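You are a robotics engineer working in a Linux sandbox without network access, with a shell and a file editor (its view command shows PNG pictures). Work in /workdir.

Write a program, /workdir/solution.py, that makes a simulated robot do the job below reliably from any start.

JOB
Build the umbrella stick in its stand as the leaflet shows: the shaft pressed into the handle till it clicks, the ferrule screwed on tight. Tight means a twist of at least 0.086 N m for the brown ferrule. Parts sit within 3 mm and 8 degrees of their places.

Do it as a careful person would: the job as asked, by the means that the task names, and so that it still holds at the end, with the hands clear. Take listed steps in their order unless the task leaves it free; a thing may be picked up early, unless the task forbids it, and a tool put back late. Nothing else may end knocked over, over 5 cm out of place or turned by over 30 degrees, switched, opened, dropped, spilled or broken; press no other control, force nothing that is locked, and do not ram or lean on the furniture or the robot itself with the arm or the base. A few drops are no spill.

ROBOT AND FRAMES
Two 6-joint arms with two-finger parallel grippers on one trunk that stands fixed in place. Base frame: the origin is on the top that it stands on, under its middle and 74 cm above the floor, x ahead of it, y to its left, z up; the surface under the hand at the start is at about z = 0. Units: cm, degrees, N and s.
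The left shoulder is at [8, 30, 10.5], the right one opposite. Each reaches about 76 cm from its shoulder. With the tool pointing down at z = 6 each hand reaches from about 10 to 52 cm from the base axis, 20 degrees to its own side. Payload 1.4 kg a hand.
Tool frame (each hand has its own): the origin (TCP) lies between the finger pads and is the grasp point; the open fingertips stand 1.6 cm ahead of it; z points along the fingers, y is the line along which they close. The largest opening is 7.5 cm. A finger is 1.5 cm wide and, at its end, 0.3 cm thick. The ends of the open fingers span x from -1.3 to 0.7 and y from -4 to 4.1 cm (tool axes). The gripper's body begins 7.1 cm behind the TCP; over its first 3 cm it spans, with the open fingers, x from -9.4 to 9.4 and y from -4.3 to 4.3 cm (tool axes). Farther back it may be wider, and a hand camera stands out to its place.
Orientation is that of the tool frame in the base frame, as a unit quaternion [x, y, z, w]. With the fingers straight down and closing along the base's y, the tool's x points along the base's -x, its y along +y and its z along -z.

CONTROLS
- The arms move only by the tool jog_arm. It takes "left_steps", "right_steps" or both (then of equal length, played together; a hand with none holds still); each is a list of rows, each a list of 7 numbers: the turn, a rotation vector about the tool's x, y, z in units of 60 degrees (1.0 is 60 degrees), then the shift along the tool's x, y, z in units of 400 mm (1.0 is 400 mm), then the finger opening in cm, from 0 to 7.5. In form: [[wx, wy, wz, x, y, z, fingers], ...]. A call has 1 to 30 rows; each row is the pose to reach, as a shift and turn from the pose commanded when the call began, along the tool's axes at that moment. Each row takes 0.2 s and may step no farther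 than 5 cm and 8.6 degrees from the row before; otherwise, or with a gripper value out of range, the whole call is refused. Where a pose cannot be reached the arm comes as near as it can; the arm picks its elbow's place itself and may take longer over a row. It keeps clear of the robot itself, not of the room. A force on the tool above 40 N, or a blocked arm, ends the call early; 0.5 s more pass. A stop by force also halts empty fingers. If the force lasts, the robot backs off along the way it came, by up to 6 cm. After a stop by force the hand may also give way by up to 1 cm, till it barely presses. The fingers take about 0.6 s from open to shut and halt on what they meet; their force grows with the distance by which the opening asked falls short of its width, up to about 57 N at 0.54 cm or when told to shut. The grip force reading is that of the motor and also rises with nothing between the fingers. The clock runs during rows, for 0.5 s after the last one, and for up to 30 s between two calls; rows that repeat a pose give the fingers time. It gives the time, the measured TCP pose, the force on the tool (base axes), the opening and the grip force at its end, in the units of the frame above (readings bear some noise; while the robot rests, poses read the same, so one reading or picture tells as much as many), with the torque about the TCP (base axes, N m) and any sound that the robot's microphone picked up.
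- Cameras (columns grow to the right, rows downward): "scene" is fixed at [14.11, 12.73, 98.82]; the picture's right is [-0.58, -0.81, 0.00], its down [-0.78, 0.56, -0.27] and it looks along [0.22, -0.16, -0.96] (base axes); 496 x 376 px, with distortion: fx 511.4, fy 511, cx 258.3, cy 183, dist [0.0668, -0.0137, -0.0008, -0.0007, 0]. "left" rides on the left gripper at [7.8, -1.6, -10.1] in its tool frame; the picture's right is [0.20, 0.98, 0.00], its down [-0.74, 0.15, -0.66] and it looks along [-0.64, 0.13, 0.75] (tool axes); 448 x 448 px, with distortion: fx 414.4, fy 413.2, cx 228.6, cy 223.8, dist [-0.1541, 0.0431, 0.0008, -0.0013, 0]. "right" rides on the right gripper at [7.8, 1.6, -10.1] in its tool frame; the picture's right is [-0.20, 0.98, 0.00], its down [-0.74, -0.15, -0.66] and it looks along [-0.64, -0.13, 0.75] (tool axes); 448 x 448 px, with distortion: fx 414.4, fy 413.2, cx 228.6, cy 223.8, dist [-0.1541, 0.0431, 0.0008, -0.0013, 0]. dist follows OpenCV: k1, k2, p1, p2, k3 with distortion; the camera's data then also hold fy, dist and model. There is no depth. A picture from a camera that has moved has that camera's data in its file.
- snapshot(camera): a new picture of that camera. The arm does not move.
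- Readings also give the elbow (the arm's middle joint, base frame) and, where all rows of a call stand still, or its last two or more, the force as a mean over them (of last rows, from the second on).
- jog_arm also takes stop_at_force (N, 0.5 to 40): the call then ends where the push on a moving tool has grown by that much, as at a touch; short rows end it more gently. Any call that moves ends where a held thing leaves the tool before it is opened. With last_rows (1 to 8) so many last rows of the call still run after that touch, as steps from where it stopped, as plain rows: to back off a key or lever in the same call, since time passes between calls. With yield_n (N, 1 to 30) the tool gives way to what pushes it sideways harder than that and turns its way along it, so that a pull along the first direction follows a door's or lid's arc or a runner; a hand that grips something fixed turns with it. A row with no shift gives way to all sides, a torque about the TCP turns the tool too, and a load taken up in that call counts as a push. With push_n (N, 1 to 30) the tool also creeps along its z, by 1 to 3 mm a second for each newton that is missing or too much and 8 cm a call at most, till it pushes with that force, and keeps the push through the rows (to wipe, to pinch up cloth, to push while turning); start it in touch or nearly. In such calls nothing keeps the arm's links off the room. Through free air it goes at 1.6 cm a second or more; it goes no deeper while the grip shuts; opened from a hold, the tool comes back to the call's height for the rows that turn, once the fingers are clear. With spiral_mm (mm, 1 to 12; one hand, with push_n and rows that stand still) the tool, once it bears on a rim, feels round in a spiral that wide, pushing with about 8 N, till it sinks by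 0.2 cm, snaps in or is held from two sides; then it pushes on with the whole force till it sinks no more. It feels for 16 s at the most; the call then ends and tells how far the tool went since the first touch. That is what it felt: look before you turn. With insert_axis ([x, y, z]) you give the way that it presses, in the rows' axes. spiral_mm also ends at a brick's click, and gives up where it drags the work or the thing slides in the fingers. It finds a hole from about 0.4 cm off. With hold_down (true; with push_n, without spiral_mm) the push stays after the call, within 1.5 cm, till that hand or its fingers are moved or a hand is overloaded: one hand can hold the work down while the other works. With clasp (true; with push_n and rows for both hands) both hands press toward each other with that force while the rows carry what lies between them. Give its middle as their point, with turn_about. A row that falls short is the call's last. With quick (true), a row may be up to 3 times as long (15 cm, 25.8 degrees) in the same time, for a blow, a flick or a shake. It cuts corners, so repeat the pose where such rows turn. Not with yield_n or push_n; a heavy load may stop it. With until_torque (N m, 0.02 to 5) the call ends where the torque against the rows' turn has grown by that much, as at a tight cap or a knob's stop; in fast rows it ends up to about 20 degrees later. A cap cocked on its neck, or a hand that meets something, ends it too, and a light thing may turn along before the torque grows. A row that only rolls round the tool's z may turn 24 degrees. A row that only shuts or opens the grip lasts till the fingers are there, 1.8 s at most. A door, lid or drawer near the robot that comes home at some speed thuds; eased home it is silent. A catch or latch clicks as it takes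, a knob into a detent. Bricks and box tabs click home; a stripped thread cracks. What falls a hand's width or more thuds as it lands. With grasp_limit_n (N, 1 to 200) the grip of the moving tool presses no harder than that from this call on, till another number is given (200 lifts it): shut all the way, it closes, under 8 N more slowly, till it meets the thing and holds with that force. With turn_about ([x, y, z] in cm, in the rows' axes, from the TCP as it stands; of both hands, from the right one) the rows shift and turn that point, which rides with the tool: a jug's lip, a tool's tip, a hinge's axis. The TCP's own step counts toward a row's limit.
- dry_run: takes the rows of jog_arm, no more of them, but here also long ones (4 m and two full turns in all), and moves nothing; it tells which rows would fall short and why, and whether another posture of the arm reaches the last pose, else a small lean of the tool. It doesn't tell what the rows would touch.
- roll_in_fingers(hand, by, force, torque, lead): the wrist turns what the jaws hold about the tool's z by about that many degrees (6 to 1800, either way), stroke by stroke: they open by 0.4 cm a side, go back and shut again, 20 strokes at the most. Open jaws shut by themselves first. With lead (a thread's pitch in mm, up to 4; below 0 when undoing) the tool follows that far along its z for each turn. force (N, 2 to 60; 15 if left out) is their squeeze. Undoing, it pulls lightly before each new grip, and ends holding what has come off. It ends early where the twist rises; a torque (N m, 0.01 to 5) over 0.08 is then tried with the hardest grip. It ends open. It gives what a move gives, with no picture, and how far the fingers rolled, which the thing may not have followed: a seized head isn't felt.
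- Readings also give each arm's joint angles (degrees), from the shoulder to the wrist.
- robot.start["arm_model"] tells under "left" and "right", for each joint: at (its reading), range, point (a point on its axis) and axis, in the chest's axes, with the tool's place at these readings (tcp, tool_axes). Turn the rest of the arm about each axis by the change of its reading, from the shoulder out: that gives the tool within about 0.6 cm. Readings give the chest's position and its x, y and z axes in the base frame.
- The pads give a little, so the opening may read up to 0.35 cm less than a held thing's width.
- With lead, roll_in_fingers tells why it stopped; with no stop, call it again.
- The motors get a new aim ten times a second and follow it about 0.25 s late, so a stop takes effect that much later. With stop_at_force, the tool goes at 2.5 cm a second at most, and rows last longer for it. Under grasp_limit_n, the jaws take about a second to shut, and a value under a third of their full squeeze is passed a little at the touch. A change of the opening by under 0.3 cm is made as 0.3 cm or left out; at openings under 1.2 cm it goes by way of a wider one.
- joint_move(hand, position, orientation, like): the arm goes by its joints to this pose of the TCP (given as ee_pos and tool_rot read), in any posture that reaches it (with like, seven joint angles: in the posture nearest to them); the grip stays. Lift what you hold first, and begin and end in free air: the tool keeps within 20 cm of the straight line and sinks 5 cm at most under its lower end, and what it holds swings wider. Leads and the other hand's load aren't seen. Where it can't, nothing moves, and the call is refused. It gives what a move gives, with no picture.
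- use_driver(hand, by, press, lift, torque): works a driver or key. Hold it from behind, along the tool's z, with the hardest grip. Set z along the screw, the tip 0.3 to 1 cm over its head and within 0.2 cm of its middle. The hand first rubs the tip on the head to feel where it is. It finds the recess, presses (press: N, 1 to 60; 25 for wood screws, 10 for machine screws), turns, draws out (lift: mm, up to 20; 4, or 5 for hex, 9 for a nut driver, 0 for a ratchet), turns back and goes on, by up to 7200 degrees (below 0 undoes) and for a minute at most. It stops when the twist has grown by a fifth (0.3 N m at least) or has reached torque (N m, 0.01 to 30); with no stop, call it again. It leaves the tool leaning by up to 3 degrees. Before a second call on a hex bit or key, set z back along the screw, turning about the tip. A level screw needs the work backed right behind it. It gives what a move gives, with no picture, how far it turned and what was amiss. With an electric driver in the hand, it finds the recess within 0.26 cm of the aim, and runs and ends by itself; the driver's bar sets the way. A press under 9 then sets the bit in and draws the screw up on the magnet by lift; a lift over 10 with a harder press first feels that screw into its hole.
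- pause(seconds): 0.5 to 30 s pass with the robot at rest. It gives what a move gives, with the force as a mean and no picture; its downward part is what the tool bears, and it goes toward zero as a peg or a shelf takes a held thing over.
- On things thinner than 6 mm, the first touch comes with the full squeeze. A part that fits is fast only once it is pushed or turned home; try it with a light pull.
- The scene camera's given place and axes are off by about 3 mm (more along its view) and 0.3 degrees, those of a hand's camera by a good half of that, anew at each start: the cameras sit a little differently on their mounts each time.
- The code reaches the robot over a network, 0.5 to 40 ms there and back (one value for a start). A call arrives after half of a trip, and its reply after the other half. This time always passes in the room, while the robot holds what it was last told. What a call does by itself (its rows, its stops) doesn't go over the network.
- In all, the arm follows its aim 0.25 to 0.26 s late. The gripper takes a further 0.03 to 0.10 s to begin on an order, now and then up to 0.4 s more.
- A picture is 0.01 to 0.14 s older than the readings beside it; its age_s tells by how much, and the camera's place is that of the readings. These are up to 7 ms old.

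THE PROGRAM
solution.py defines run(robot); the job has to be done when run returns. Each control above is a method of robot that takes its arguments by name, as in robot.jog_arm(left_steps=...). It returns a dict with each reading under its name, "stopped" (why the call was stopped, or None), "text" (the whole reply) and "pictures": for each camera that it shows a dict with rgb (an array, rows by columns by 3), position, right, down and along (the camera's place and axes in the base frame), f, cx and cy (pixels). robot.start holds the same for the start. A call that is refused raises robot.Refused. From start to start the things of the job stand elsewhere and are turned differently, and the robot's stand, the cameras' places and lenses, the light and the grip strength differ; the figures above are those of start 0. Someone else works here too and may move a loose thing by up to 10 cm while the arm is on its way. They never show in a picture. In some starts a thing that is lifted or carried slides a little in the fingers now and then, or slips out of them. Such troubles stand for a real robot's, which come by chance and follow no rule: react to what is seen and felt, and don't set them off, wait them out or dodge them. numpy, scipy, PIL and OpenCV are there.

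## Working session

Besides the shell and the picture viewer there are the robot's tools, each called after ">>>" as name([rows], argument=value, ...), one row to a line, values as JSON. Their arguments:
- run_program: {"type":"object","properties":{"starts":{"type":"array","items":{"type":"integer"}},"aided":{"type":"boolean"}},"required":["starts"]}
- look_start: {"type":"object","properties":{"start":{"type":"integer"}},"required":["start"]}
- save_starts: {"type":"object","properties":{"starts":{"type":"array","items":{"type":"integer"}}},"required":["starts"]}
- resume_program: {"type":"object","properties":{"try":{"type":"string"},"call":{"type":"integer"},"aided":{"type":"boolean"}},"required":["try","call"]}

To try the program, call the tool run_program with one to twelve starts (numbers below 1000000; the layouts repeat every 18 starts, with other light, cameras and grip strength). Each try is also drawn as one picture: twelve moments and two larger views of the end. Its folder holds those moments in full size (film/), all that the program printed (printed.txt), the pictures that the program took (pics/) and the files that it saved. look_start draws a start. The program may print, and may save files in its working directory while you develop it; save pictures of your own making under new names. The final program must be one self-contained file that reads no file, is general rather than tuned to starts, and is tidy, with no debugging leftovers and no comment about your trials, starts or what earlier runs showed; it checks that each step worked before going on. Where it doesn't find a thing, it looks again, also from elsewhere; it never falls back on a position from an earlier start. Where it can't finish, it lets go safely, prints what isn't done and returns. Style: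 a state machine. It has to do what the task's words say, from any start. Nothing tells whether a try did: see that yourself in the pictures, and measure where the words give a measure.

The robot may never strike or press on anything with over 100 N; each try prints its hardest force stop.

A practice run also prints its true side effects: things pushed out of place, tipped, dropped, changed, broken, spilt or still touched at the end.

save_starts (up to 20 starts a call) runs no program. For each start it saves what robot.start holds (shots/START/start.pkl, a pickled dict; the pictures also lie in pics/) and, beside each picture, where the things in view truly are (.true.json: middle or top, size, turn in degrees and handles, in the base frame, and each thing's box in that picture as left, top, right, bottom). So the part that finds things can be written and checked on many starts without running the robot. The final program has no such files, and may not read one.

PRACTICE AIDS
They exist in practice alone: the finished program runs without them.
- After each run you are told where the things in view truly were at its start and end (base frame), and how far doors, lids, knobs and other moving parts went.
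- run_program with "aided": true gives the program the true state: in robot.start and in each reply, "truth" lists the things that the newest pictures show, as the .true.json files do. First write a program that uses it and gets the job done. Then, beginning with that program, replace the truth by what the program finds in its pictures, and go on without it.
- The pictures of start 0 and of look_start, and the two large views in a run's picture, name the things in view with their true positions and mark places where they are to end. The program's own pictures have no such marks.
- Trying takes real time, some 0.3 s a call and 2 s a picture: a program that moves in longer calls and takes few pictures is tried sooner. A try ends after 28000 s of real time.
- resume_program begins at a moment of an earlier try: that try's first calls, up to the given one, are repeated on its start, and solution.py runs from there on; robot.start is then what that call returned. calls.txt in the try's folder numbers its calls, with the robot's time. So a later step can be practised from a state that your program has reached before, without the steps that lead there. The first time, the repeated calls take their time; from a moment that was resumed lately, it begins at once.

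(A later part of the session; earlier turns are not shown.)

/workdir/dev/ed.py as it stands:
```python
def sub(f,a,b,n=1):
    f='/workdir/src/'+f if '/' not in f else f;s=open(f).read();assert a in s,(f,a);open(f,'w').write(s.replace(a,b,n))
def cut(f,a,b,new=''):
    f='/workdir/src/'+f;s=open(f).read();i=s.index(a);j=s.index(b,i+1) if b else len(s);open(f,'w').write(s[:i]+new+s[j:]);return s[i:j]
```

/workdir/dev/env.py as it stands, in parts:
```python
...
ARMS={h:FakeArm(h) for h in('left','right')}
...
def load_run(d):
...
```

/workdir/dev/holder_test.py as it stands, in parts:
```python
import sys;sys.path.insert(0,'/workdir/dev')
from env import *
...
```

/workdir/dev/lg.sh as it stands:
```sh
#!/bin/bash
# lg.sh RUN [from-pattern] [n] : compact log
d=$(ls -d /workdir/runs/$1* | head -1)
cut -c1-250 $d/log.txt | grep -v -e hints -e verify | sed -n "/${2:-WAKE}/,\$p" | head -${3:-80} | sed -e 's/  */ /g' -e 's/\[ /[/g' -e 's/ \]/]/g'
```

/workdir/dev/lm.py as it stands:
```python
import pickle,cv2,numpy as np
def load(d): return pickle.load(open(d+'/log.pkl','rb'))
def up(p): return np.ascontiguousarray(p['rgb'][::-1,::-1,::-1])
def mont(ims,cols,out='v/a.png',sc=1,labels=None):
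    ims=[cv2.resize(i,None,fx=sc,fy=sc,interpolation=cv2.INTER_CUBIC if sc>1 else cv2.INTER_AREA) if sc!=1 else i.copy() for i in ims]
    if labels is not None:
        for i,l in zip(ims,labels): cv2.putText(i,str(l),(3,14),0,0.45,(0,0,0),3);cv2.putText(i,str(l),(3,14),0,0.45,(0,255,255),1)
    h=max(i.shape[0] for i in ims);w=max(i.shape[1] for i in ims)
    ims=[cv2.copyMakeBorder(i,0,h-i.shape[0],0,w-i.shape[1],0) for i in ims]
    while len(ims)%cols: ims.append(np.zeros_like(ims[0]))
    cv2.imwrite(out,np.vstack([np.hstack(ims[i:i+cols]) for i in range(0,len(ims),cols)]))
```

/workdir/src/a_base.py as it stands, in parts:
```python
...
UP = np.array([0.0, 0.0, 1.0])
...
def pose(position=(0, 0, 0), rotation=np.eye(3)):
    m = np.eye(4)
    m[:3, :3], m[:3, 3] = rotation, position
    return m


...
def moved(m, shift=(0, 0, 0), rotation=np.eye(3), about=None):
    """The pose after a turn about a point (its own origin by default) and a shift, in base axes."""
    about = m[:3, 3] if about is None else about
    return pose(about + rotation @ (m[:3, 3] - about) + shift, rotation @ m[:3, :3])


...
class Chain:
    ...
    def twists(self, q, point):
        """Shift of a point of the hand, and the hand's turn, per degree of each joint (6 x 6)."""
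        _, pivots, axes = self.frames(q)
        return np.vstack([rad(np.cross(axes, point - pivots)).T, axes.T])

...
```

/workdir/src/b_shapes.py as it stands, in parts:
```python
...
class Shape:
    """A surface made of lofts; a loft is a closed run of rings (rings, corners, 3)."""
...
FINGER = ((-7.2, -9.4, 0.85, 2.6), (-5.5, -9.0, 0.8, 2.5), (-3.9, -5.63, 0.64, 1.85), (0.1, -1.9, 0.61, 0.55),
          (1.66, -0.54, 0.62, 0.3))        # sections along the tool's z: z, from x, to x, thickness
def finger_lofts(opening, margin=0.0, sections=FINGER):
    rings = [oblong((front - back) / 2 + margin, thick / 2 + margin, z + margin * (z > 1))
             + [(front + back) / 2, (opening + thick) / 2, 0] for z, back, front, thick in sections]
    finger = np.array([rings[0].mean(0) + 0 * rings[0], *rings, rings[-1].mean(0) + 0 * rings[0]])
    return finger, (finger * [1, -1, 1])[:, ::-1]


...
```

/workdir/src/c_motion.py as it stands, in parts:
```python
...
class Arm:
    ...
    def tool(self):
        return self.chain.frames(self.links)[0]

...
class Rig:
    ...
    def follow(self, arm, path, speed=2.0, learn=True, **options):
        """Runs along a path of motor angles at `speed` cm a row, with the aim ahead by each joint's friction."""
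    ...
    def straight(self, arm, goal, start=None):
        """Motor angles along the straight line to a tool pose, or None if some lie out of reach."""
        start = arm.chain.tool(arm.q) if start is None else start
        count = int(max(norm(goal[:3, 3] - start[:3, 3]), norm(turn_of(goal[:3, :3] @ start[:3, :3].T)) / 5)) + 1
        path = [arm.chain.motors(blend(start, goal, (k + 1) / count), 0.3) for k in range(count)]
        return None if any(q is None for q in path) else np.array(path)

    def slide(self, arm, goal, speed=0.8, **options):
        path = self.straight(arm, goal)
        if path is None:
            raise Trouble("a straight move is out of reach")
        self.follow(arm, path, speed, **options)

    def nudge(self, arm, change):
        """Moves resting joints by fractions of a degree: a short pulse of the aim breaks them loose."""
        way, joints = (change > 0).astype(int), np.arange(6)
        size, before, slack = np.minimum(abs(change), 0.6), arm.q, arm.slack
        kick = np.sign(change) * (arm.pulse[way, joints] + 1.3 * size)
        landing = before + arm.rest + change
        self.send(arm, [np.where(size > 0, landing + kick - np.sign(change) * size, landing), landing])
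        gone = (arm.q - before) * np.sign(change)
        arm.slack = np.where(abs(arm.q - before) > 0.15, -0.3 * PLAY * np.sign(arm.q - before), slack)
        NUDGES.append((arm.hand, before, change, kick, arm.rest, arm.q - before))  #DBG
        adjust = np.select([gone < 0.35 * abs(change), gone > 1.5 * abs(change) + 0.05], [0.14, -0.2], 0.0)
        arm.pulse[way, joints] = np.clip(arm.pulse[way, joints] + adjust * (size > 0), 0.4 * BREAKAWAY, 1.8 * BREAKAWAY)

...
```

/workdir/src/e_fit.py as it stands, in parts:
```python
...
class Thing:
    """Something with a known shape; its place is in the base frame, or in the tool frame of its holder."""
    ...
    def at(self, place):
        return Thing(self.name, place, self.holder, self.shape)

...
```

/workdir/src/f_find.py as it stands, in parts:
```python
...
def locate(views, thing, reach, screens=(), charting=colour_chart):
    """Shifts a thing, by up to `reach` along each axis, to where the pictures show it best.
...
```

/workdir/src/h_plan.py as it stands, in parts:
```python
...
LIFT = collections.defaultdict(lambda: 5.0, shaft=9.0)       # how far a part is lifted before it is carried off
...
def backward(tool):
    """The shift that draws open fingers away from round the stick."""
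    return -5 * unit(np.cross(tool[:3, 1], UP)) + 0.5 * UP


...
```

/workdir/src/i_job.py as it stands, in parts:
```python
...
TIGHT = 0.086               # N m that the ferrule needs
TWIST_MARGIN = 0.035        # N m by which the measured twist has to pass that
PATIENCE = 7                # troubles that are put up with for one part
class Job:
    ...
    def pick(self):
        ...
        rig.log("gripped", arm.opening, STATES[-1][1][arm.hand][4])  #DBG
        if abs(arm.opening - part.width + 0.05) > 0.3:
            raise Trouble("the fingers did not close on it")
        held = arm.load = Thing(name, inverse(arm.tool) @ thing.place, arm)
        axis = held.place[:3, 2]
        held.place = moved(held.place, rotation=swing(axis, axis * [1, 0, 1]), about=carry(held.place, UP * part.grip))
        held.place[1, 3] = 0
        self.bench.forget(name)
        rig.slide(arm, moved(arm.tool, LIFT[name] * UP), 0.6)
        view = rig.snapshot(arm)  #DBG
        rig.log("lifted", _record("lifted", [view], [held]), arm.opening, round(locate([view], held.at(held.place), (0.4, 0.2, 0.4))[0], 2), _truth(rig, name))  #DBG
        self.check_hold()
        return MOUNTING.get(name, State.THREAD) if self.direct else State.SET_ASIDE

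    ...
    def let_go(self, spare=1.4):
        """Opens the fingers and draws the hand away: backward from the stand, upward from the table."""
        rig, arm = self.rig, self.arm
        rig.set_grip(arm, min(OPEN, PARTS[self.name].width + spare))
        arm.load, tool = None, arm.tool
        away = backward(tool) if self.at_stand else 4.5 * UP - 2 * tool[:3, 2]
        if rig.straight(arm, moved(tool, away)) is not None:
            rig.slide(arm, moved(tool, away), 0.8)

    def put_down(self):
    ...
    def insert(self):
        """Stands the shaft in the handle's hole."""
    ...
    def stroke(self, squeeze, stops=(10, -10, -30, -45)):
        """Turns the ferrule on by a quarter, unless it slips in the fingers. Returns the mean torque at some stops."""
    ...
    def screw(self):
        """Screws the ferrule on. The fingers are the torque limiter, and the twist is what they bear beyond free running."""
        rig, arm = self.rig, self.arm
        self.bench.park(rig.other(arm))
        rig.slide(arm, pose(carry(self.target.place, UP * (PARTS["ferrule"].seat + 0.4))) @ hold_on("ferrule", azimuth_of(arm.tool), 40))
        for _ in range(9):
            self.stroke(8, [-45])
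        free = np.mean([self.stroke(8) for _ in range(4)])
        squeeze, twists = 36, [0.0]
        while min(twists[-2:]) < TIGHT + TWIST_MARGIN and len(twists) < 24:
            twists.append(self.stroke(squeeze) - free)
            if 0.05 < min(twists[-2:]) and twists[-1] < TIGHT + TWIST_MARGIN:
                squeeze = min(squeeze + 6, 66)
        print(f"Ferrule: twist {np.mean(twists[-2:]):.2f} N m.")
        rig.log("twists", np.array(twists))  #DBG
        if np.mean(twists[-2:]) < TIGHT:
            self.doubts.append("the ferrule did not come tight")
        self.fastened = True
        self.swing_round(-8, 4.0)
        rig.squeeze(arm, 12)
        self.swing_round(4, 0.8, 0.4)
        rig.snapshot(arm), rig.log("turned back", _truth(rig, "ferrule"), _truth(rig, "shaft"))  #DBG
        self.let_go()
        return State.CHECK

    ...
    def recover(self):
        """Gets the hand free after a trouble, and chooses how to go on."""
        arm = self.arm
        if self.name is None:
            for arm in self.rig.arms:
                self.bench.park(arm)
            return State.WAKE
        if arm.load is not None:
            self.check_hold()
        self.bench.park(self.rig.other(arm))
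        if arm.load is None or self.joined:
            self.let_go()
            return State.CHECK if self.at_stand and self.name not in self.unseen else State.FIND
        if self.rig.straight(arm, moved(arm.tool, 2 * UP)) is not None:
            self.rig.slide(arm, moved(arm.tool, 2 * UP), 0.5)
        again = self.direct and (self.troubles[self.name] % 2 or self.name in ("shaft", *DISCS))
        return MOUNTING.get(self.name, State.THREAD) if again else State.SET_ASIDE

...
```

```bash
cd /workdir; grep -e stroke -e REPLY runs/028_start317/log.txt | sed -e 's/  */ /g' -e 's/\[ /[/g' | cut -c1-150 | sed -n '10,50p'; grep -h twists runs/02[678]*/log.txt | sed -e 's/  */ /g' -e 's/\[ /[/g' | cut -d' ' -f4- ; grep -B12 -A8 TROUBLE runs/028_start328/log.txt | sed -e 's/  */ /g' -e 's/\[ /[/g' | cut -c1-200 | tail -21
```

```text
[642 980s] stroke 8 [0.1] 0.101 10.8 <30.5 -0.6 22.1 t2 y-18> <30.3 -0.5 12.6 t2 y-99>
[651 997s] stroke 8 [0.1 0.05 0.11 0.08] 0.083 10.7 <30.6 -0.6 22.1 t2 y-107> <30.3 -0.5 12.6 t2 y-98>
[660 1014s] stroke 8 [0.05 0.06 0.11 0.09] 0.076 10.8 <30.7 -0.6 22.0 t2 y164> <30.4 -0.5 12.6 t2 y-98>
[669 1031s] stroke 8 [0.07 0.07 0.07 0.09] 0.076 10.4 <30.7 -0.5 22.0 t2 y76> <30.4 -0.5 12.6 t2 y-98>
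[678 1048s] stroke 8 [0.08 0.07 0.09 0.08] 0.082 10.7 <30.7 -0.6 22.0 t2 y-12> <30.4 -0.5 12.6 t2 y-98>
[687 1065s] stroke 36 [0.08 0.04 0.06 0.09] 0.069 32.8 <30.5 -0.7 22.0 t2 y-101> <30.3 -0.6 12.6 t2 y-98>
[696 1082s] stroke 36 [0.08 0.1 0.09 0.11] 0.093 34.6 <30.5 -0.7 21.9 t2 y171> <30.3 -0.6 12.6 t2 y-98>
[705 1099s] stroke 36 [0.11 0.05 0.06 0.1 ] 0.083 34.0 <30.7 -0.6 21.9 t2 y81> <30.4 -0.6 12.6 t2 y-98>
[714 1116s] stroke 36 [0.19 0.23 0.19 0.22] 0.207 35.3 <30.1 -0.6 21.9 t0 y30> <30.1 -0.5 12.6 t0 y-104>
[723 1133s] stroke 36 [0.17 0.2 0.18 0.24] 0.198 34.9 <30.0 -0.5 21.9 t0 y24> <30.0 -0.5 12.6 t0 y-104>
[732 1150s] stroke 42 [0.17 0.26 0.24 0.23] 0.226 37.6 <30.0 -0.6 21.9 t0 y16> <30.0 -0.5 12.6 t0 y-104>
[740 1168s] REPLY stopped in row 8 (right hand): the held thing left the tool; the commanded pose is now the measured one ['stopped in row 8 (right ha
[754 1193s] stroke 8 [0.14] 0.143 6.7 <30.0 -0.6 21.9 t0 y16> <30.0 -0.5 12.6 t0 y-101>
[759 1207s] stroke 8 [0.1] 0.105 10.4 <30.0 -0.6 21.9 t0 y15> <30.0 -0.5 12.6 t0 y-101>
[764 1220s] stroke 8 [0.16] 0.157 10.6 <30.0 -0.5 21.9 t0 y15> <30.0 -0.5 12.6 t0 y-101>
[769 1233s] stroke 8 [0.07] 0.068 4.4 <29.9 -0.6 21.9 t0 y16> <29.9 -0.5 12.6 t0 y-101>
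[774 1247s] stroke 8 [0.09] 0.087 6.4 <30.1 -0.6 21.9 t0 y16> <30.0 -0.6 12.6 t0 y-101>
[779 1260s] stroke 8 [0.13] 0.129 10.1 <30.0 -0.5 21.9 t0 y15> <30.0 -0.5 12.6 t0 y-101>
[784 1273s] stroke 8 [0.11] 0.112 10.1 <30.0 -0.6 21.9 t0 y15> <30.0 -0.5 12.6 t0 y-101>
[789 1286s] stroke 8 [0.1] 0.105 10.9 <30.0 -0.6 21.9 t0 y15> <30.0 -0.5 12.6 t0 y-101>
[794 1300s] stroke 8 [0.14] 0.137 10.8 <30.0 -0.5 21.9 t0 y15> <30.0 -0.5 12.6 t0 y-101>
[803 1317s] stroke 8 [0.12 0.1 0.13 0.12] 0.119 10.5 <30.0 -0.6 21.9 t0 y15> <30.0 -0.5 12.6 t0 y-101>
[812 1334s] stroke 8 [0.1 0.14 0.18 0.11] 0.132 10.8 <30.0 -0.6 21.9 t0 y15> <30.0 -0.5 12.6 t0 y-101>
[821 1351s] stroke 8 [0.11 0.12 0.14 0.08] 0.113 10.5 <29.9 -0.5 21.9 t0 y15> <30.0 -0.5 12.6 t0 y-101>
[830 1368s] stroke 8 [0.13 0.15 0.14 0.12] 0.135 11.4 <30.0 -0.5 21.9 t0 y15> <30.0 -0.5 12.6 t0 y-101>
[839 1385s] stroke 36 [0.27 0.23 0.22 0.19] 0.228 33.8 <30.0 -0.6 21.9 t0 y9> <30.0 -0.5 12.6 t0 y-103>
[848 1402s] stroke 36 [0.24 0.2 0.17 0.18] 0.198 32.1 <29.9 -0.5 21.9 t0 y7> <29.9 -0.5 12.6 t0 y-103>
[857 1419s] stroke 42 [0.25 0.17 0.27 0.28] 0.241 38.2 <29.9 -0.5 21.9 t0 y2> <30.0 -0.5 12.6 t0 y-104>
[866 1436s] stroke 48 [0.28 0.32 0.37 0.27] 0.307 45.2 <29.9 -0.5 21.9 t0 y-5> <29.9 -0.5 12.6 t0 y-106>
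[875 1453s] stroke 48 [0.34 0.45 0.39 0.41] 0.395 47.1 <30.3 -0.4 21.9 t1 y-13> <30.1 -0.5 12.6 t1 y-108>
[0. -0. -0.01 -0.01 0.16 0.13]
[0. -0.01 -0.01 0. 0.12 0.15]
[0. -0. 0.01 -0.01 0.11 0.14 0.14]
[0. 0.01 -0.02 -0. 0.09 0.1 0.12 0.22 0.23]
[0. 0. 0.03 0.01 0.1 0.15 0.1 0.14 0.17]
[0. 0. -0. 0. 0.15 0.14]
[0. -0. 0. 0.01 0.16 0.15]
[0. -0.01 0. 0.01 0.16 0.1 0.14 0.17]
[0. -0.01 -0.01 -0.03 0.1 0.14 0.1 0.13 0.16]
[0. 0. 0.01 0.01 0.11 0.11 0.18 0.15]
[0. -0.01 0.01 0.03 0.14 0.1 0.14 0.17]
[0. -0.01 0.02 0.02 0.12 0.15 0.14]
[0. 0. 0.02 0. 0.12 0.11 0.14 0.11 0.26 0.24]
[0. 0.01 -0.01 -0. 0.12 0.17]
[0. 0. 0.01 -0.01 0.1 0.12 0.11 0.14 0.15]
[0. 0. 0.01 0.01 0.15 0.14]
[0. -0.01 0. 0.02 0.13 0.1 0.14 0.18]
[0. 0.01 -0.01 0.01 0.14 0.16]
[0. 0.01 0.01 0.02 0.14 0.11 0.16 0.17]
[0. 0.01 -0.02 0.01 0.11 0.09 0.11 0.24 0.25]
[0. 0.1 0.07 0.12 0.18 0.27]
[0. -0. 0.01 0.01 0.11 0.12 0.12 0.18 0.2 ]
[0. 0.01 -0. 0. 0.09 0.1 0.17 0.18]
[0. 0.02 0. 0.01 0.14 0.11 0.15 0.17]
[0. 0.01 0.01 0.01 0.15 0.14]
[0. 0.01 0.01 0.02 0.15 0.1 0.14 0.12]
[0. 0. 0. 0.04 0.14 0.12]
[0. 0. 0.01 0.01 0.15 0.14]
[0. 0. 0.02 0.01 0.17 0.08 0.19 0.18]
[0. 0.01 0.02 0.01 0.14 0.13]
[0. 0. 0. 0.01 0.1 0.13 0.12]
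[503 815s] lowered 19.95 for 19.42 [0.37 -0.25]
[505 815s] measure 83 [0.76 0.69 0.63] held [0.01 0. -0.01] 0.1 target [0.23 -0.19 0.05] [1.5 -1. ] rel [0.12 -0.05 19.9 ] tilt 2.3 <35.4 4.3 20.1 t1 y-91>
[508 820s] lowered 19.98 for 19.42 [0.49 -0.28]
[510 820s] measure 84 [0.73 0.68 0.64] held [0.01 -0.01 -0.01] 0.0 target [0.38 -0.29 0.07] [1.9 -1.2] rel [0.09 0.01 19.9 ] tilt 3.1 <35.5 4.2 20.1 t1 y-90>
[515 829s] == CHECK washer
[517 829s] on stand 18.62 [0.69 0.73] 85 <35.0 4.5 18.8 t0 y-92> <35.0 4.5 3.6 t0 y1>
[517 829s] == NEXT washer
[517 829s] == PICK rosette
[517 829s] grasp right True 7.5 lean 38 world 38 az 66 open 5.4 [34.27 24.66 1.99]
[522 841s] glance 86 0.8 [0.01 0.02 0.03] [0. -0. 0.87] <34.6 25.3 2.1 t0 y-94>
[525 844s] glance 87 0.8 [-0.06 0.02 -0.03] [0. -0. 0.65] <34.6 25.3 2.1 t0 y-94>
[535 857s] gripped 3.68 4.6
[535 857s] TROUBLE a straight move is out of reach 
[535 857s] == RECOVER rosette
[536 860s] == THREAD rosette
[540 868s] measure 88 [0.6 0.63 0.59 0.4 0.36 0.33 0.33 0.27 0.28] held [-0.11 0.01 -0.06] 0.0 target [-0.01 -0.1 0.17] [0.3 -0.3] rel [0.21 0.25 23.12] tilt 0.8 <35.2 4.7 23.3 t0 y-112>
[543 872s] measure 89 [0.71 0.65 0.62] held [0.04 0. -0.05] -0.1 target [-0.05 -0.04 0.05] [0.4 -0.2] rel [-0.08 0.12 21.65] tilt 0.6 <34.9 4.6 21.8 t1 y-112>
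[543 872s] settle 0 2.8
[552 878s] measure 90 [0.71 0.66 0.61] held [-0. 0.01 0. ] -0.0 target [0.02 -0.03 -0.05] [0.7 -0.3] rel [-0.08 -0.05 21.63] tilt 0.3 <34.9 4.4 21.8 t1 y-113>
[553 880s] sank 1.15 dq [0.05 1.54 0.15 -0.15 0.02 0.01] [-1.8 -1.1 0. ]
[555 880s] measure 91 [0.73 0.67 0.63] held [-0.01 -0.01 0.02] 0.1 target [0.1 0.12 -0.02] [0.7 0.1] rel [0.06 0.07 20.47] tilt 1.6 <35.1 4.6 20.6 t2 y-113>
```

```bash
cd /workdir; cat > /tmp/e.py <<'E'
import sys;sys.path.insert(0,'/workdir/dev')
from ed import *
sub('c_motion.py','''    def nudge(self, arm, change):''','''    def draw(self, arm, shift, speed):
        """Moves the tool straight by a shift, or by as much of it as is in reach."""
        for share in (1.0, 0.8, 0.6, 0.4):
            path = self.straight(arm, moved(arm.tool, share * shift))
            if path is not None:
                return self.follow(arm, path, speed)

    def nudge(self, arm, change):''')
sub('i_job.py','rig.slide(arm, moved(arm.tool, LIFT[name] * UP), 0.6)','rig.draw(arm, LIFT[name] * UP, 0.6)')
sub('i_job.py','''        away = backward(tool) if self.at_stand else 4.5 * UP - 2 * tool[:3, 2]
        if rig.straight(arm, moved(tool, away)) is not None:
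            rig.slide(arm, moved(tool, away), 0.8)
''','''        rig.draw(arm, backward(tool) if self.at_stand else 4.5 * UP - 2 * tool[:3, 2], 0.8)
''')
sub('i_job.py','''        if self.rig.straight(arm, moved(arm.tool, 2 * UP)) is not None:
            self.rig.slide(arm, moved(arm.tool, 2 * UP), 0.5)
''','''        self.rig.draw(arm, 2 * UP, 0.5)
''')
sub('i_job.py','''        squeeze, twists = 36, [0.0]
        while min(twists[-2:]) < TIGHT + TWIST_MARGIN and len(twists) < 24:
            twists.append(self.stroke(squeeze) - free)
            if 0.05 < min(twists[-2:]) and twists[-1] < TIGHT + TWIST_MARGIN:
                squeeze = min(squeeze + 6, 66)
        print(f"Ferrule: twist {np.mean(twists[-2:]):.2f} N m.")
        rig.log("twists", np.array(twists))  #DBG
        if np.mean(twists[-2:]) < TIGHT:
''','''        squeeze, twists, surplus = 36, [0.0], 0.0
        while surplus < SURPLUS and len(twists) < 24:
            twists.append(self.stroke(squeeze) - free)
            surplus = max(0.0, surplus + twists[-1] - TIGHT)
            if min(twists[-2:]) > 0.05 and np.mean(twists[-2:]) < TIGHT + SURPLUS / 3:
                squeeze = min(squeeze + 5, 66)
        print(f"Ferrule: twist {max(twists[-2:]):.2f} N m.")
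        rig.log("twists", np.array(twists))  #DBG
        if surplus < SURPLUS:
''')
sub('i_job.py','TWIST_MARGIN = 0.035        # N m by which the measured twist has to pass that','SURPLUS = 0.09              # N m by which the measured twists of the last strokes have to pass that in all')
E
python /tmp/e.py; bash dev/lg.sh 028_start323 "== NEXT" 700 | grep -e "==" -e TROUBLE -e enter -e resting -e grasp -e "REPLY" | grep -v -e NEXT -e CHECK | cut -c1-150 | head -70
```

```text
[70 166s] == PICK handle
[70 166s] grasp right True 7.5 lean 38 world 38 az 53 open 4.7 [36.03 19.6 0.91]
[90 193s] == SEAT handle
[106 213s] enter 0 depth 0.81 beside 0.06
[111 220s] == PICK shaft
[111 220s] grasp right True 7.5 lean 57 world 57 az 60 open 2.5 [40.53 24.05 0.9]
[127 252s] == INSERT shaft
[150 276s] enter 0 depth -0.04 beside 1.31
[167 288s] enter 1 depth -0.02 beside 1.23
[200 317s] enter 2 depth 0.04 beside 1.12
[220 334s] enter 3 depth -0.03 beside 0.84
[232 343s] enter 4 depth 0.98 beside 0.00
[234 348s] == PRESS shaft
[251 378s] REPLY None ['heard: snap']
[259 393s] == PICK cup
[259 393s] grasp right True 7.5 lean 38 world 38 az 84 open 5.5 [13.25 2.85 0.41]
[275 419s] == THREAD cup
[289 435s] enter 0 depth 0.62 beside 0.17
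[305 449s] enter 0 depth 0.61 beside 0.04
[312 463s] == PICK spring
[312 463s] grasp right True 2.9 lean 38 world 38 az 51 open 2.9 [39.6 3.61 -0.06]
[325 490s] == THREAD spring
[339 506s] enter 0 depth 0.82 beside 0.15
[356 522s] enter 0 depth 0.49 beside 0.06
[364 538s] == PICK runner
[364 538s] grasp left True 7.5 lean 38 world 38 az -76 open 4.0 [16.06 -15.15 0.15]
[369 549s] TROUBLE it is no longer where it was 
[369 549s] == RECOVER runner
[371 554s] == FIND runner
[378 570s] == PICK runner
[378 570s] grasp right True 7.5 lean 90 world 7 az -30 open 3.3 [21.49 -18.42 0.95]
[390 588s] == THREAD runner
[400 603s] enter 0 depth 0.82 beside 0.13
[419 619s] enter 0 depth 0.67 beside 0.04
[431 647s] == PICK sleeve
[431 647s] grasp left True 7.5 lean 38 world 38 az -81 open 3.1 [15.02 -5.05 0.32]
[443 666s] == THREAD sleeve
[461 686s] enter 0 depth 0.77 beside 0.17
[476 701s] enter 0 depth 0.88 beside 0.02
[481 710s] == PICK notch
[481 710s] grasp left True 7.5 lean 38 world 38 az -49 open 4.1 [26.27 8.75 0.6]
[494 733s] == THREAD notch
[555 807s] enter 0 depth -0.49 beside 0.37
[606 852s] enter 1 depth 0.46 beside 0.44
[650 894s] enter 2 depth -0.19 beside 0.13
[667 908s] enter 3 depth 0.85 beside 0.65
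[704 950s] enter 4 depth 0.79 beside 0.13
[717 969s] == PICK washer
[717 969s] grasp right True 7.5 lean 38 world 38 az 39 open 4.5 [36.86 -4.87 1.98]
[734 996s] == THREAD washer
[755 1018s] enter 0 depth 0.82 beside 0.06
[785 1054s] == PICK rosette
[785 1054s] grasp right True 7.5 lean 38 world 38 az 71 open 5.4 [28.05 27.54 2.09]
[800 1081s] == THREAD rosette
[823 1104s] enter 0 depth 0.89 beside 0.04
[828 1112s] == PICK cap
[828 1112s] grasp left True 7.5 lean 38 world 38 az -63 open 4.9 [25.05 -12.72 1.92]
[842 1136s] == THREAD cap
[885 1189s] enter 0 depth 0.59 beside 0.09
[901 1216s] == PICK ferrule
[901 1216s] grasp left True 7.5 lean 38 world 38 az -30 open 3.3 [41.1 11.77 0.28]
[916 1243s] == THREAD ferrule
[932 1262s] enter 0 depth 1.13 beside 0.06
[933 1263s] == SCREW ferrule
[1088 1597s] == FINISH ferrule
```

```bash
cd /workdir; bash dev/lg.sh 028_start323 "== INSERT shaft" 44 | cut -c1-215 | sed -e 's/measure //' -e 's/held //' ; bash dev/lg.sh 028_start323 "== THREAD notch" 34 | cut -c1-215| sed -e 's/measure //' -e 's/held //'
```

```text
[127 252s] == INSERT shaft
[131 261s] 11 [0.7 0.72 0.67] [0.04 0.05 0.01] -0.2 target [-0.49 -0.33 0.26] [-0.4 0.3] rel [0.27 0.24 10.42] tilt 0.5 <30.4 4.6 19.0 t1 y-105>
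[134 264s] 12 [0.64 0.63 0.56 0.53 0.58 0.51 0.55 0.48 0.47] [0.03 0. -0.17] 1.6 target [0.46 0.51 -0.38] [-0.6 0.4] rel [-0.51 -0.85 9.65] tilt 2.1 <30.2 4.2 17.8 t1 y-105>
[137 267s] 13 [0.71 0.66 0.61] [0.07 0.03 -0.06] -0.3 target [-0.11 0.25 0.23] [0.6 -0.5] rel [0.22 -0.38 6.7] tilt 1.3 <30.8 4.7 15.2 t2 y-106>
[137 267s] settle 0 7.1
[143 272s] 14 [0.63 0.59 0.54 0.55 0.53 0.47 0.5 0.47 0.47] [0.09 0.01 -0.02] 0.5 target [-0.12 -0.12 0.12] [0.7 -0.8] rel [0.1 0.08 6.7] tilt 0.1 <30.6 5.0 15.3 t2 y-106>
[143 272s] settle 0 1.4
[147 274s] 15 [0.67 0.61 0.57] [-0.05 0.01 -0.09] 0.1 target [-0.02 -0.03 0.01] [0.7 -0.9] rel [-0.01 0.04 6.67] tilt 0.5 <30.5 4.9 15.2 t2 y-106>
[148 276s] sank 1.12 dq [0.05 1.21 -0.09 -1.99 0.07 -0.03] [-2.5 -3.1 3.1]
[150 276s] 16 [0.57 0.59 0.56 0.57 0.48 0.58 0.43 0.52 0.38] [-0.09 -0.03 0.21] -0.8 target [-0.29 -0.29 0.02] [0.9 0.7] rel [0.89 0.97 6.44] tilt 2.5 <30.9 5.4 15.1 t3 y-106>
[150 276s] enter 0 depth -0.04 beside 1.31
[153 279s] 17 [0.66 0.6 0.55] [0.03 0.01 -0.11] 0.6 target [-0.03 -0.08 -0.06] [0.6 -0.9] rel [-0.13 -0.02 6.91] tilt 0.9 <30.4 4.8 15.4 t1 y-105>
[153 279s] settle 0 2.5
[157 281s] 18 [0.66 0.61 0.56] [0.01 0.02 -0.11] 0.3 target [-0.04 0.01 -0.07] [0.4 -0.7] rel [-0.07 -0.02 7.01] tilt 0.8 <30.4 4.8 15.4 t2 y-105>
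[157 281s] settle 0 1.7
[164 286s] 19 [0.58 0.59 0.55 0.59 0.47 0.54 0.43 0.5 0.39] [0.03 -0.03 0.28] -2.2 target [0.11 0.19 -0.] [0.5 -1.5] rel [0.02 0.05 6.68] tilt 1.7 <30.5 4.8 15.2 t2 y-105>
[165 288s] sank 1.13 dq [0.1 1.03 0.02 -1.8 0.09 -0.] [-2.3 -3. 3.9]
[167 288s] 20 [0.74 0.68 0.62] [-0.12 -0.02 0.1] -0.4 target [-0.34 -0.27 0.22] [0.5 -0.2] rel [0.89 0.85 6.42] tilt 3.8 <30.8 5.2 15.2 t3 y-105>
[167 288s] enter 1 depth -0.02 beside 1.23
[170 292s] 21 [0.68 0.63 0.61] [-0.01 0.01 -0.13] 0.5 target [0.15 -0.06 -0.04] [1. -2.] rel [-0.38 0. 6.97] tilt 0.9 <30.4 4.9 15.3 t1 y-105>
[170 292s] settle 0 6.1
[174 294s] 22 [0.54 0.57 0.58 0.52 0.5 0.47 0.47 0.46 0.44] [0.07 -0.09 0.74] 0.2 target [-0.29 -0.18 0.06] [0.6 -1.4] rel [0.75 0.51 6.39] tilt 0.3 <30.8 4.8 15.3 t2 y-105>
[174 294s] settle 0 12.9
[182 301s] 23 [0.53 0.52 0.61 0.58 0.54 0.51 0.48 0.46 0.41] [0.29 0.08 -0.57] -0.2 target [0.27 0.21 -0.08] [0.6 -1.8] rel [-0.72 -0.67 7.] tilt 0.5 <30.1 4.2 15.7 t2 y-105>
[182 301s] settle 0 12.7
[190 308s] 24 [0.54 0.51 0.57 0.48 0.53 0.5 0.45 0.45 0.42] [-0.33 -0.14 0.71] 0.3 target [-0.14 -0.06 0.04] [0.2 -1.1] rel [0.8 0.59 6.76] tilt 0.5 <30.8 4.8 15.6 t2 y-105>
[190 308s] settle 0 11.3
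[195 312s] 25 [0.53 0.52 0.57 0.56 0.48 0.51 0.43 0.46 0.41] [0.3 0.12 -0.62] -0.4 target [0.14 0.2 -0.12] [0.5 -1.3] rel [-0.66 -0.65 7.04] tilt 0.7 <30.3 4.3 15.8 t2 y-105>
[195 312s] settle 0 10.1
[198 317s] sank 1.08 dq [0.08 0.96 -0.02 -1.49 0.08 -0.] [-2.1 -3. 3.1]
[200 317s] 26 [0.56 0.52 0.59 0.52 0.54 0.48 0.49 0.47 0.42] [-0.5 -0.13 0.77] 0.1 target [0.18 0.2 0.09] [1.5 -0.6] rel [0.82 0.76 6.36] tilt 2.1 <31.0 5.2 15.2 t2 y-104>
[200 317s] enter 2 depth 0.04 beside 1.12
[203 320s] 27 [0.55 0.51 0.6 0.48 0.5 0.5 0.44 0.43 0.43] [0.31 0.15 -0.99] 0.2 target [-0.06 -0.11 0.15] [0.6 -1.9] rel [-0.81 -0.7 6.73] tilt 1.2 <30.1 4.2 15.2 t2 y-104>
[203 320s] settle 0 18.2
[211 329s] settle 8 6.2
[213 329s] 28 [0.51 0.53 0.57 0.52 0.54 0.47 0.46 0.44 0.43] [-0.51 -0.12 0.62] -0.2 target [0.3 0.18 0.13] [2.1 -0.9] rel [0.13 0.22 6.5] tilt 1.8 <30.6 4.7 15.1 t2 y-105>
[213 329s] settle 0 2.4
[217 332s] 29 [0.55 0.55 0.56 0.52 0.49 0.48 0.46 0.44 0.44] [0.25 0.03 -0.1] 0.2 target [-0.19 -0.1 -0.23] [2. -1.7] rel [0.03 0.05 6.87] tilt 0.5 <30.7 4.6 15.4 t3 y-106>
[218 334s] sank 1.32 dq [0.06 1.32 -0.22 -1.49 -0. 0.] [-3.5 -3.6 3.]
[220 334s] 30 [0.63 0.59 0.57 0.56 0.51 0.48 0.46 0.42 0.43] [-0.01 -0. 0.08] -0.5 target [-0.11 -0.1 0.06] [2.5 -0.6] rel [0.58 0.6 6.43] tilt 1.6 <31.1 5.1 15.2 t3 y-106>
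[220 334s] enter 3 depth -0.03 beside 0.84
[223 337s] 31 [0.64 0.61 0.56 0.5 0.48 0.45 0.47 0.45 0.46] [-0.04 -0.01 0.06] -1.2 target [-0.26 -0.27 0.18] [1.4 -1.5] rel [0.28 0.26 6.52] tilt 0.9 <30.6 4.5 15.2 t3 y-106>
[223 337s] settle 0 6.9
[229 341s] 32 [0.7 0.65 0.6] [0.02 0.01 -0.05] -0.1 target [-0.08 -0.01 -0.01] [0.9 -1.6] rel [-0.05 0.02 6.77] tilt 0.4 <30.3 4.3 15.5 t2 y-106>
[494 733s] == THREAD notch
[498 744s] 87 [0.39 0.49 0.43 0.42 0.35 0.37 0.37 0.34 0.37] [-0.28 0.11 -0.27] -0.4 target [-0.14 0.21 0.05] [0.1 0.] rel [0.37 -0.18 24.21] tilt 1.0 <30.3 4.4 24.4 t3 y-123>
[501 747s] 88 [0.49 0.51 0.45 0.36 0.39 0.36 0.41 0.34 0.41] [-0.31 0.06 0.08] -2.2 target [-0.02 -0.16 -0.13] [0.1 0.1] rel [0.27 0.01 22.] tilt 1.8 <30.1 4.6 22.0 t1 y-123>
[501 747s] settle 0 7.1
[509 754s] settle 8 9.0
[512 758s] 89 [0.57 0.52 0.46 0.4 0.46 0.35 0.42 0.42 0.42] [-0.02 0.02 -0.02] -1.4 target [-0.01 -0.04 -0.03] [0.3 0.1] rel [0.1 -0.12 23.84] tilt 3.3 <29.9 4.5 23.8 t1 y-123>
[512 758s] settle 0 15.7
[520 769s] settle 8 8.8
[523 772s] 90 [0.58 0.53 0.45 0.42 0.4 0.37 0.42 0.36 0.41] [-0.07 -0.01 0.13] 0.7 target [0.07 0.06 0.] [0.5 0.3] rel [-0.11 -0.08 23.77] tilt 0.4 <29.7 4.7 23.8 t1 y-122>
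[523 772s] settle 0 11.8
[531 782s] settle 8 5.9
[533 782s] 91 [0.59 0.54 0.43 0.39 0.38 0.39 0.42 0.36 0.37] [0.03 0.01 -0.13] -2.4 target [0.05 -0.03 0.04] [1. 0.1] rel [-0.1 0.04 21.97] tilt 4.0 <29.9 4.8 22.0 t1 y-121>
[533 782s] settle 0 1.8
[541 791s] settle 8 11.8
[544 795s] 92 [0.56 0.52 0.45 0.33 0.38 0.38 0.37 0.39 0.44] [0.01 0. 0.04] 1.4 target [-0.02 0.03 -0.03] [0.9 0.3] rel [0.04 -0.06 23.68] tilt 0.9 <29.9 4.6 23.6 t4 y-121>
[544 795s] settle 0 10.5
[552 806s] settle 8 7.0
[553 807s] sank 1.46 dq [-0.01 1.47 -0.86 -1.69 0.1 -0.] [-2.5 2. 3.]
[555 807s] 93 [0.61 0.55 0.43 0.41 0.41 0.37 0.43 0.35 0.41] [0.01 -0. -0.07] -1.5 target [0.47 -0.8 0.15] [0. -1.] rel [0.35 -0.13 21.82] tilt 3.7 <30.8 3.6 22.0 t2 y-121>
[555 807s] enter 0 depth -0.49 beside 0.37
[558 810s] 94 [0.56 0.51 0.47 0.37 0.41 0.35 0.38 0.36 0.38] [-0.06 0. 0.1] 0.3 target [-0.48 0.33 0.] [-0.2 0.7] rel [0.45 -0.49 21.97] tilt 1.3 <29.8 4.6 22.0 t4 y-121>
[558 810s] settle 0 13.9
[566 820s] settle 8 6.3
[568 820s] 95 [0.57 0.51 0.43 0.4 0.39 0.31 0.41 0.37 0.41] [-0. -0.01 0.02] 0.5 target [-0.41 0.4 -0.02] [-1.4 1.5] rel [0.48 -0.48 21.92] tilt 1.3 <29.4 5.0 22.0 t2 y-122>
[568 820s] settle 0 12.3
[576 829s] settle 8 6.4
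[578 829s] 96 [0.4 0.44 0.54 0.41 0.42 0.37 0.37 0.38 0.38] [0.68 -0.01 0.27] 2.7 target [-0.4 0.36 0.02] [-2.5 2.4] rel [0.14 -0.18 21.31] tilt 3.0 <28.9 5.3 22.0 t1 y-123>
[578 829s] settle 0 3.2
[586 838s] settle 8 1.7
[588 838s] 97 [0.54 0.59 0.55 0.4 0.46 0.37 0.51 0.37 0.35] [-0.17 0.02 -0.18] -0.9 target [0.09 -0.31 0.48] [-2.4 2.4] rel [-0.22 0.43 21.41] tilt 0.8 <28.7 5.8 22.3 t3 y-123>
[588 838s] settle 0 5.1
[596 844s] 98 [0.52 0.66 0.51] [0.16 -0.02 0.2] 1.0 target [-0.01 0. 0.12] [-2.1 2.2] rel [-0.13 0.09 21.22] tilt 0.7 <28.8 5.4 22.5 t3 y-123>
[596 844s] settle 0 1.8
[604 852s] sank 1.17 dq [0.04 2.06 -0.05 0.08 0.11 0.] [-0.7 -0.3 0.4]
```

```bash
cd /workdir; cat dev/fits.py; OMP_NUM_THREADS=1 python dev/fits.py 028_start323 15 22 23 87 90 98
```

```text
"""fits.py RUN i j k ... [-n] : overlays of recorded fits"""
exec(open('/workdir/dev/env.py').read())
def fit_views(V,X,i):
    label,vs,ts,*sh=X['fits'][i];out=[];sh=sh[0] if sh else [None]*9
    for k,p,tools in vs:
        v=V[k];v.pose=p.copy();v.tools={h:t.copy() for h,t in tools.items()};v.tint=v.rec['tint'];out.append(v)
    return label,out,[Thing(n,p.copy(),ARMS.get(h),l and Shape(*l)) for (n,p,h),l in zip(ts,sh)]
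if __name__=='__main__':
    a=sys.argv[1:];dots='-n' not in a;full='-f' in a
    half=float(a[a.index('-h')+1]) if '-h' in a else None
    if half: i=a.index('-h');a=a[:i]+a[i+2:]
    a=[x for x in a if x[0]!='-'];s,V,X=load_run(a[0]);ims=[];L=[]
    for i in map(int,a[1:]):
        label,vs,ts=fit_views(V,X,i)
        for v in vs:
            c=v.eye+20*v.pose[:3,2] if full else (ts[0].seen_at(v)[:3,3] if half else None)
            ims.append(overlay(v,ts,420,c,224 if full else half,dots=dots));L.append(f'{i} {label} {v.hand} v{v.index}')
    mont(ims,4,labels=L)
```

View /workdir/v/a.png

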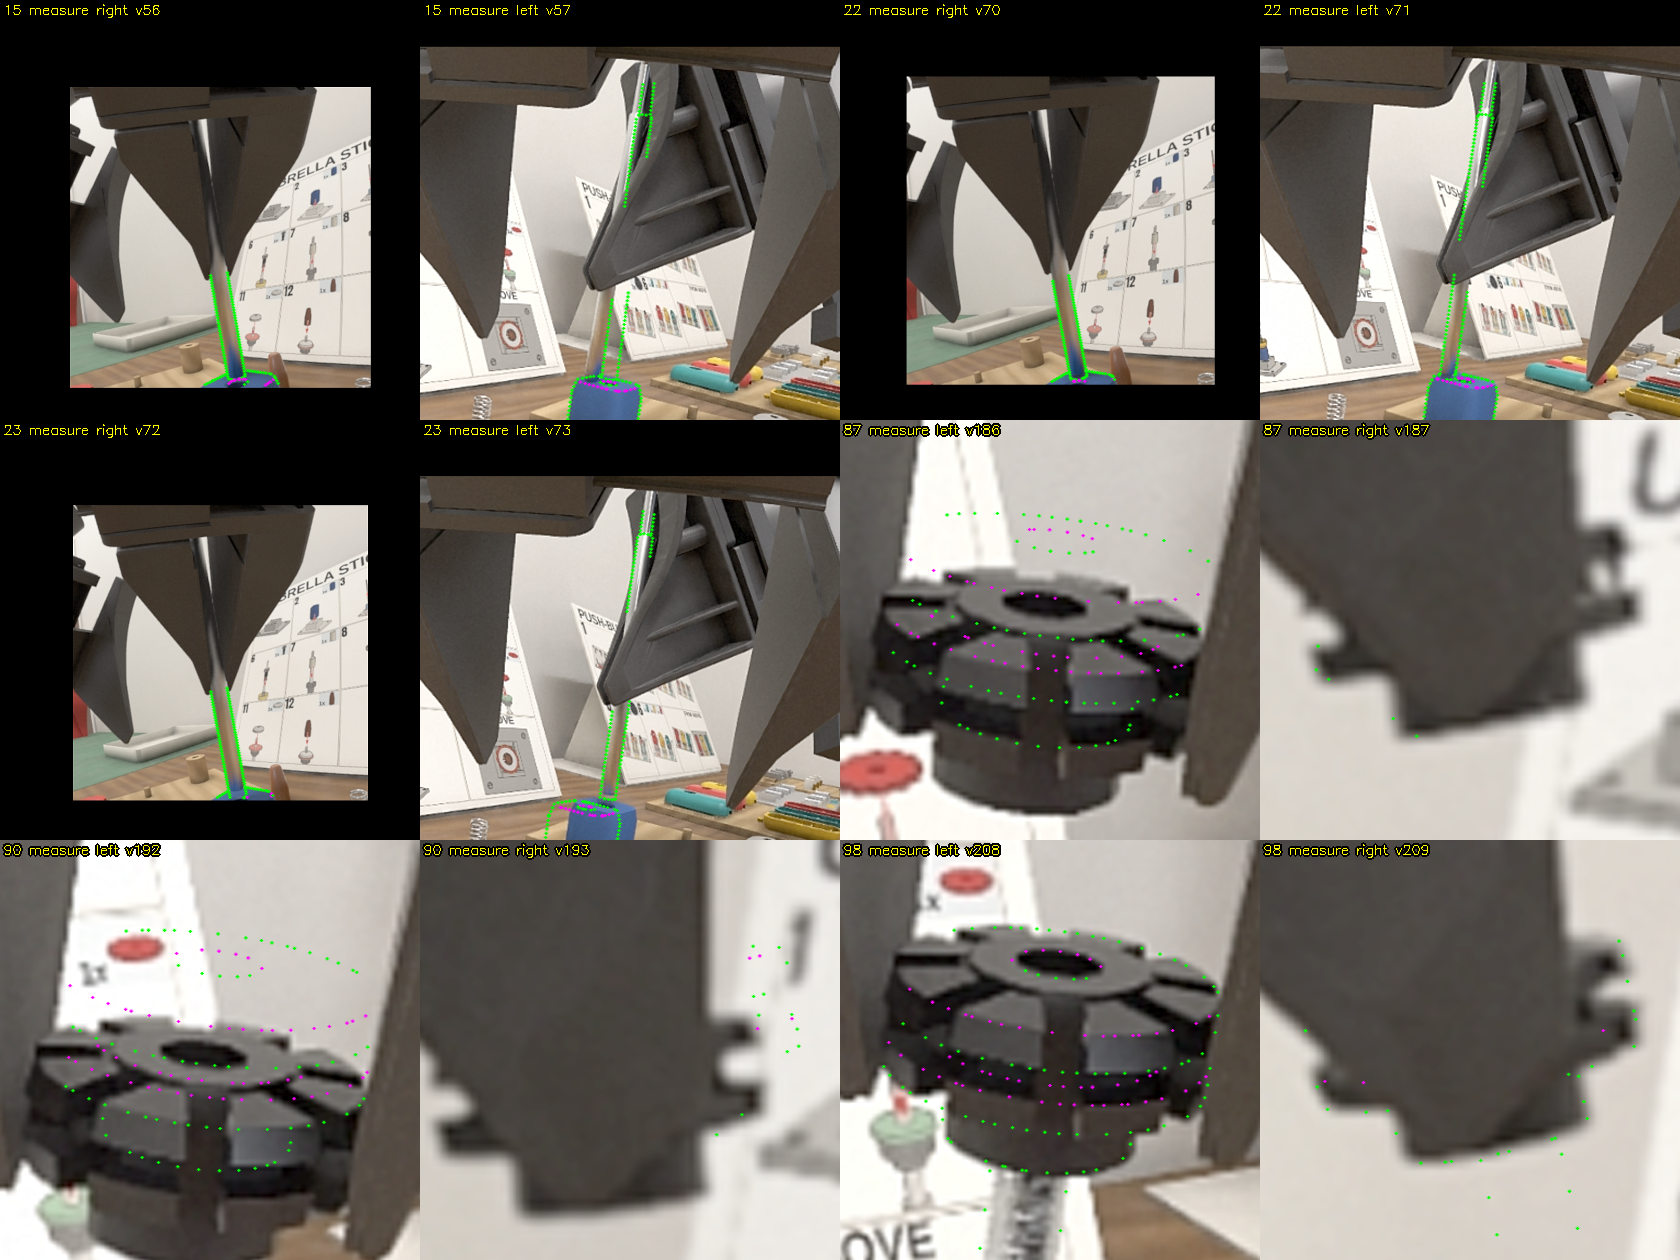

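```bash
cd /workdir; grep -e calibrated -e fixture runs/028_start323/log.txt | head -4 | cut -c1-260; cat > dev/align_test.py <<'E'
import sys;sys.path.insert(0,'/workdir/dev')
from env import *
def raw_views(V,X,i):
    label,vs,ts,sh=X['fits'][i];out=[]
    for k,p,tools in vs:
        v=V[k];v.pose=v.rec['pose'].copy();v.tools={h:a['tool'].copy() for h,a in v.rec['arms'].items()};v.tint=v.rec['tint'];v.openings={h:a['opening'] for h,a in v.rec['arms'].items()};out.append(v)
    return label,out,[Thing(n,p.copy(),ARMS.get(h),l and Shape(*l)) for (n,p,h),l in zip(ts,sh)]
if __name__=='__main__':
    s,V,X=load_run(sys.argv[1])
    for i in map(int,sys.argv[2:]):
        label,vs,(held,target)=raw_views(V,X,i);view,hand=vs[1],held.holder.hand
        tool, opening = view.tools[hand], view.openings.pop(hand)
        o=[]
        for r in(.9,1.6):
            fingers = Thing("fingers", tool, shape=Shape(*finger_lofts(opening, 0.0, FINGER[2:])))
            sc=locate([view], fingers, (r,r,r))[0];e=locate([view], fingers, (0.16, 0.16, 0.16), charting=edge_chart)[0]
            o+=[round(sc,2),round(e,2),(fingers.place-tool)[:3,3]@view.pose[:3,:3]]
        view.openings[hand]=opening
        t=target.at(target.place);t.shape.middle=UP*6;sc=locate([view],t,(1.5,1.5,.5),[],edge_chart)[0]
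        print(i,held.name,*o,'target',round(sc,2),(t.place-target.place)[:3,3]@view.pose[:3,:3])
E
OMP_NUM_THREADS=1 python dev/align_test.py 028_start323 3 4 5 11 12 13 14 15 16 17 22 23 24 32 33 37 38 87 90 98
```

```text
[8 17s] fixture stand 0.96 [29.02  4.45  0.  ] 3 2
[8 17s] fixture board 1 0.93 [30.13 -8.84  0.  ] 9 2
[8 17s] fixture board 2 0.79 [32.93 22.51  0.  ] 165 2
[53 105s] calibrated 22 6205 [array([ 0.1 , -1.08,  0.86, -2.4 , -1.24, -1.74]), array([ 0.38,  0.55, -0.28,  0.5 ,  1.13, -2.53])] [-0.18 -0.79  0.  ] [array([30.44,  4.8 ]), array([31.03, -8.76]), array([33.74, 22.87])]
3 handle 0.49 0.53 [ 0.61 -0.48 -0.01] 0.49 0.53 [ 0.59 -0.49  0.1 ] target 0.68 [ 0.6  -0.44 -0.61]
4 handle 0.51 0.53 [ 0.61 -0.51 -0.05] 0.5 0.55 [ 0.64 -0.54  0.6 ] target 0.66 [ 0.43 -0.45 -0.38]
5 handle 0.5 0.57 [ 0.6  -0.42  0.01] 0.5 0.58 [ 0.62 -0.45  0.06] target 0.67 [ 0.42 -0.28 -0.25]
11 shaft 0.55 0.57 [ 0.43 -0.46  0.12] 0.53 0.56 [ 0.38 -0.4   0.22] target 0.48 [ 0.34 -0.35 -0.7 ]
12 shaft 0.52 0.4 [-0.38 -0.12 -0.1 ] 0.51 0.37 [-0.27 -0.11  0.45] target 0.48 [-0.38 -0.06 -0.41]
13 shaft 0.43 0.53 [ 0.48 -0.39 -0.15] 0.43 0.45 [-0.03 -0.21 -0.67] target 0.38 [-0.27 -0.17 -0.43]
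14 shaft 0.45 0.34 [-0.31 -0.17  0.4 ] 0.43 0.41 [-0.18 -0.23 -0.5 ] target 0.42 [-0.21 -0.33 -0.48]
15 shaft 0.43 0.38 [-0.24 -0.23  0.02] 0.43 0.37 [-0.33 -0.21 -0.5 ] target 0.38 [-0.16 -0.21 -0.84]
16 shaft 0.43 0.53 [ 0.46 -0.3   0.15] 0.43 0.42 [-0.08 -0.11 -0.69] target 0.39 [0.33 0.54 1.14]
17 shaft 0.44 0.37 [-0.23 -0.18 -0.1 ] 0.44 0.41 [-0.15 -0.23 -0.48] target 0.41 [-0.2  -0.25 -0.39]
22 shaft 0.45 0.37 [-0.18 -0.1   0.09] 0.44 0.42 [-0.07 -0.18 -0.69] target 0.43 [-0.11 -0.24 -0.41]
23 shaft 0.49 0.54 [ 0.46 -0.43 -0.17] 0.48 0.52 [ 0.4  -0.42 -0.73] target 0.44 [-0.44 -0.2  -0.29]
24 shaft 0.45 0.36 [-0.29 -0.11 -0.12] 0.45 0.49 [ 0.46 -0.46 -0.87] target 0.46 [-0.27 -0.18 -0.43]
32 shaft 0.48 0.39 [-0.22 -0.1  -0.27] 0.45 0.43 [-0.07 -0.18 -0.69] target 0.44 [-0.06 -0.31 -0.22]
33 shaft 0.48 0.54 [ 0.54 -0.38 -0.19] 0.46 0.53 [ 0.53 -0.39 -0.01] target 0.44 [ 0.5  -0.36 -0.44]Traceback (most recent call last):
  File "/workdir/dev/align_test.py", line 11, in <module>
    label,vs,(held,target)=raw_views(V,X,i);view,hand=vs[1],held.holder.hand
             ^^^^^^^^^^^^^
ValueError: not enough values to unpack (expected 2, got 1)
```

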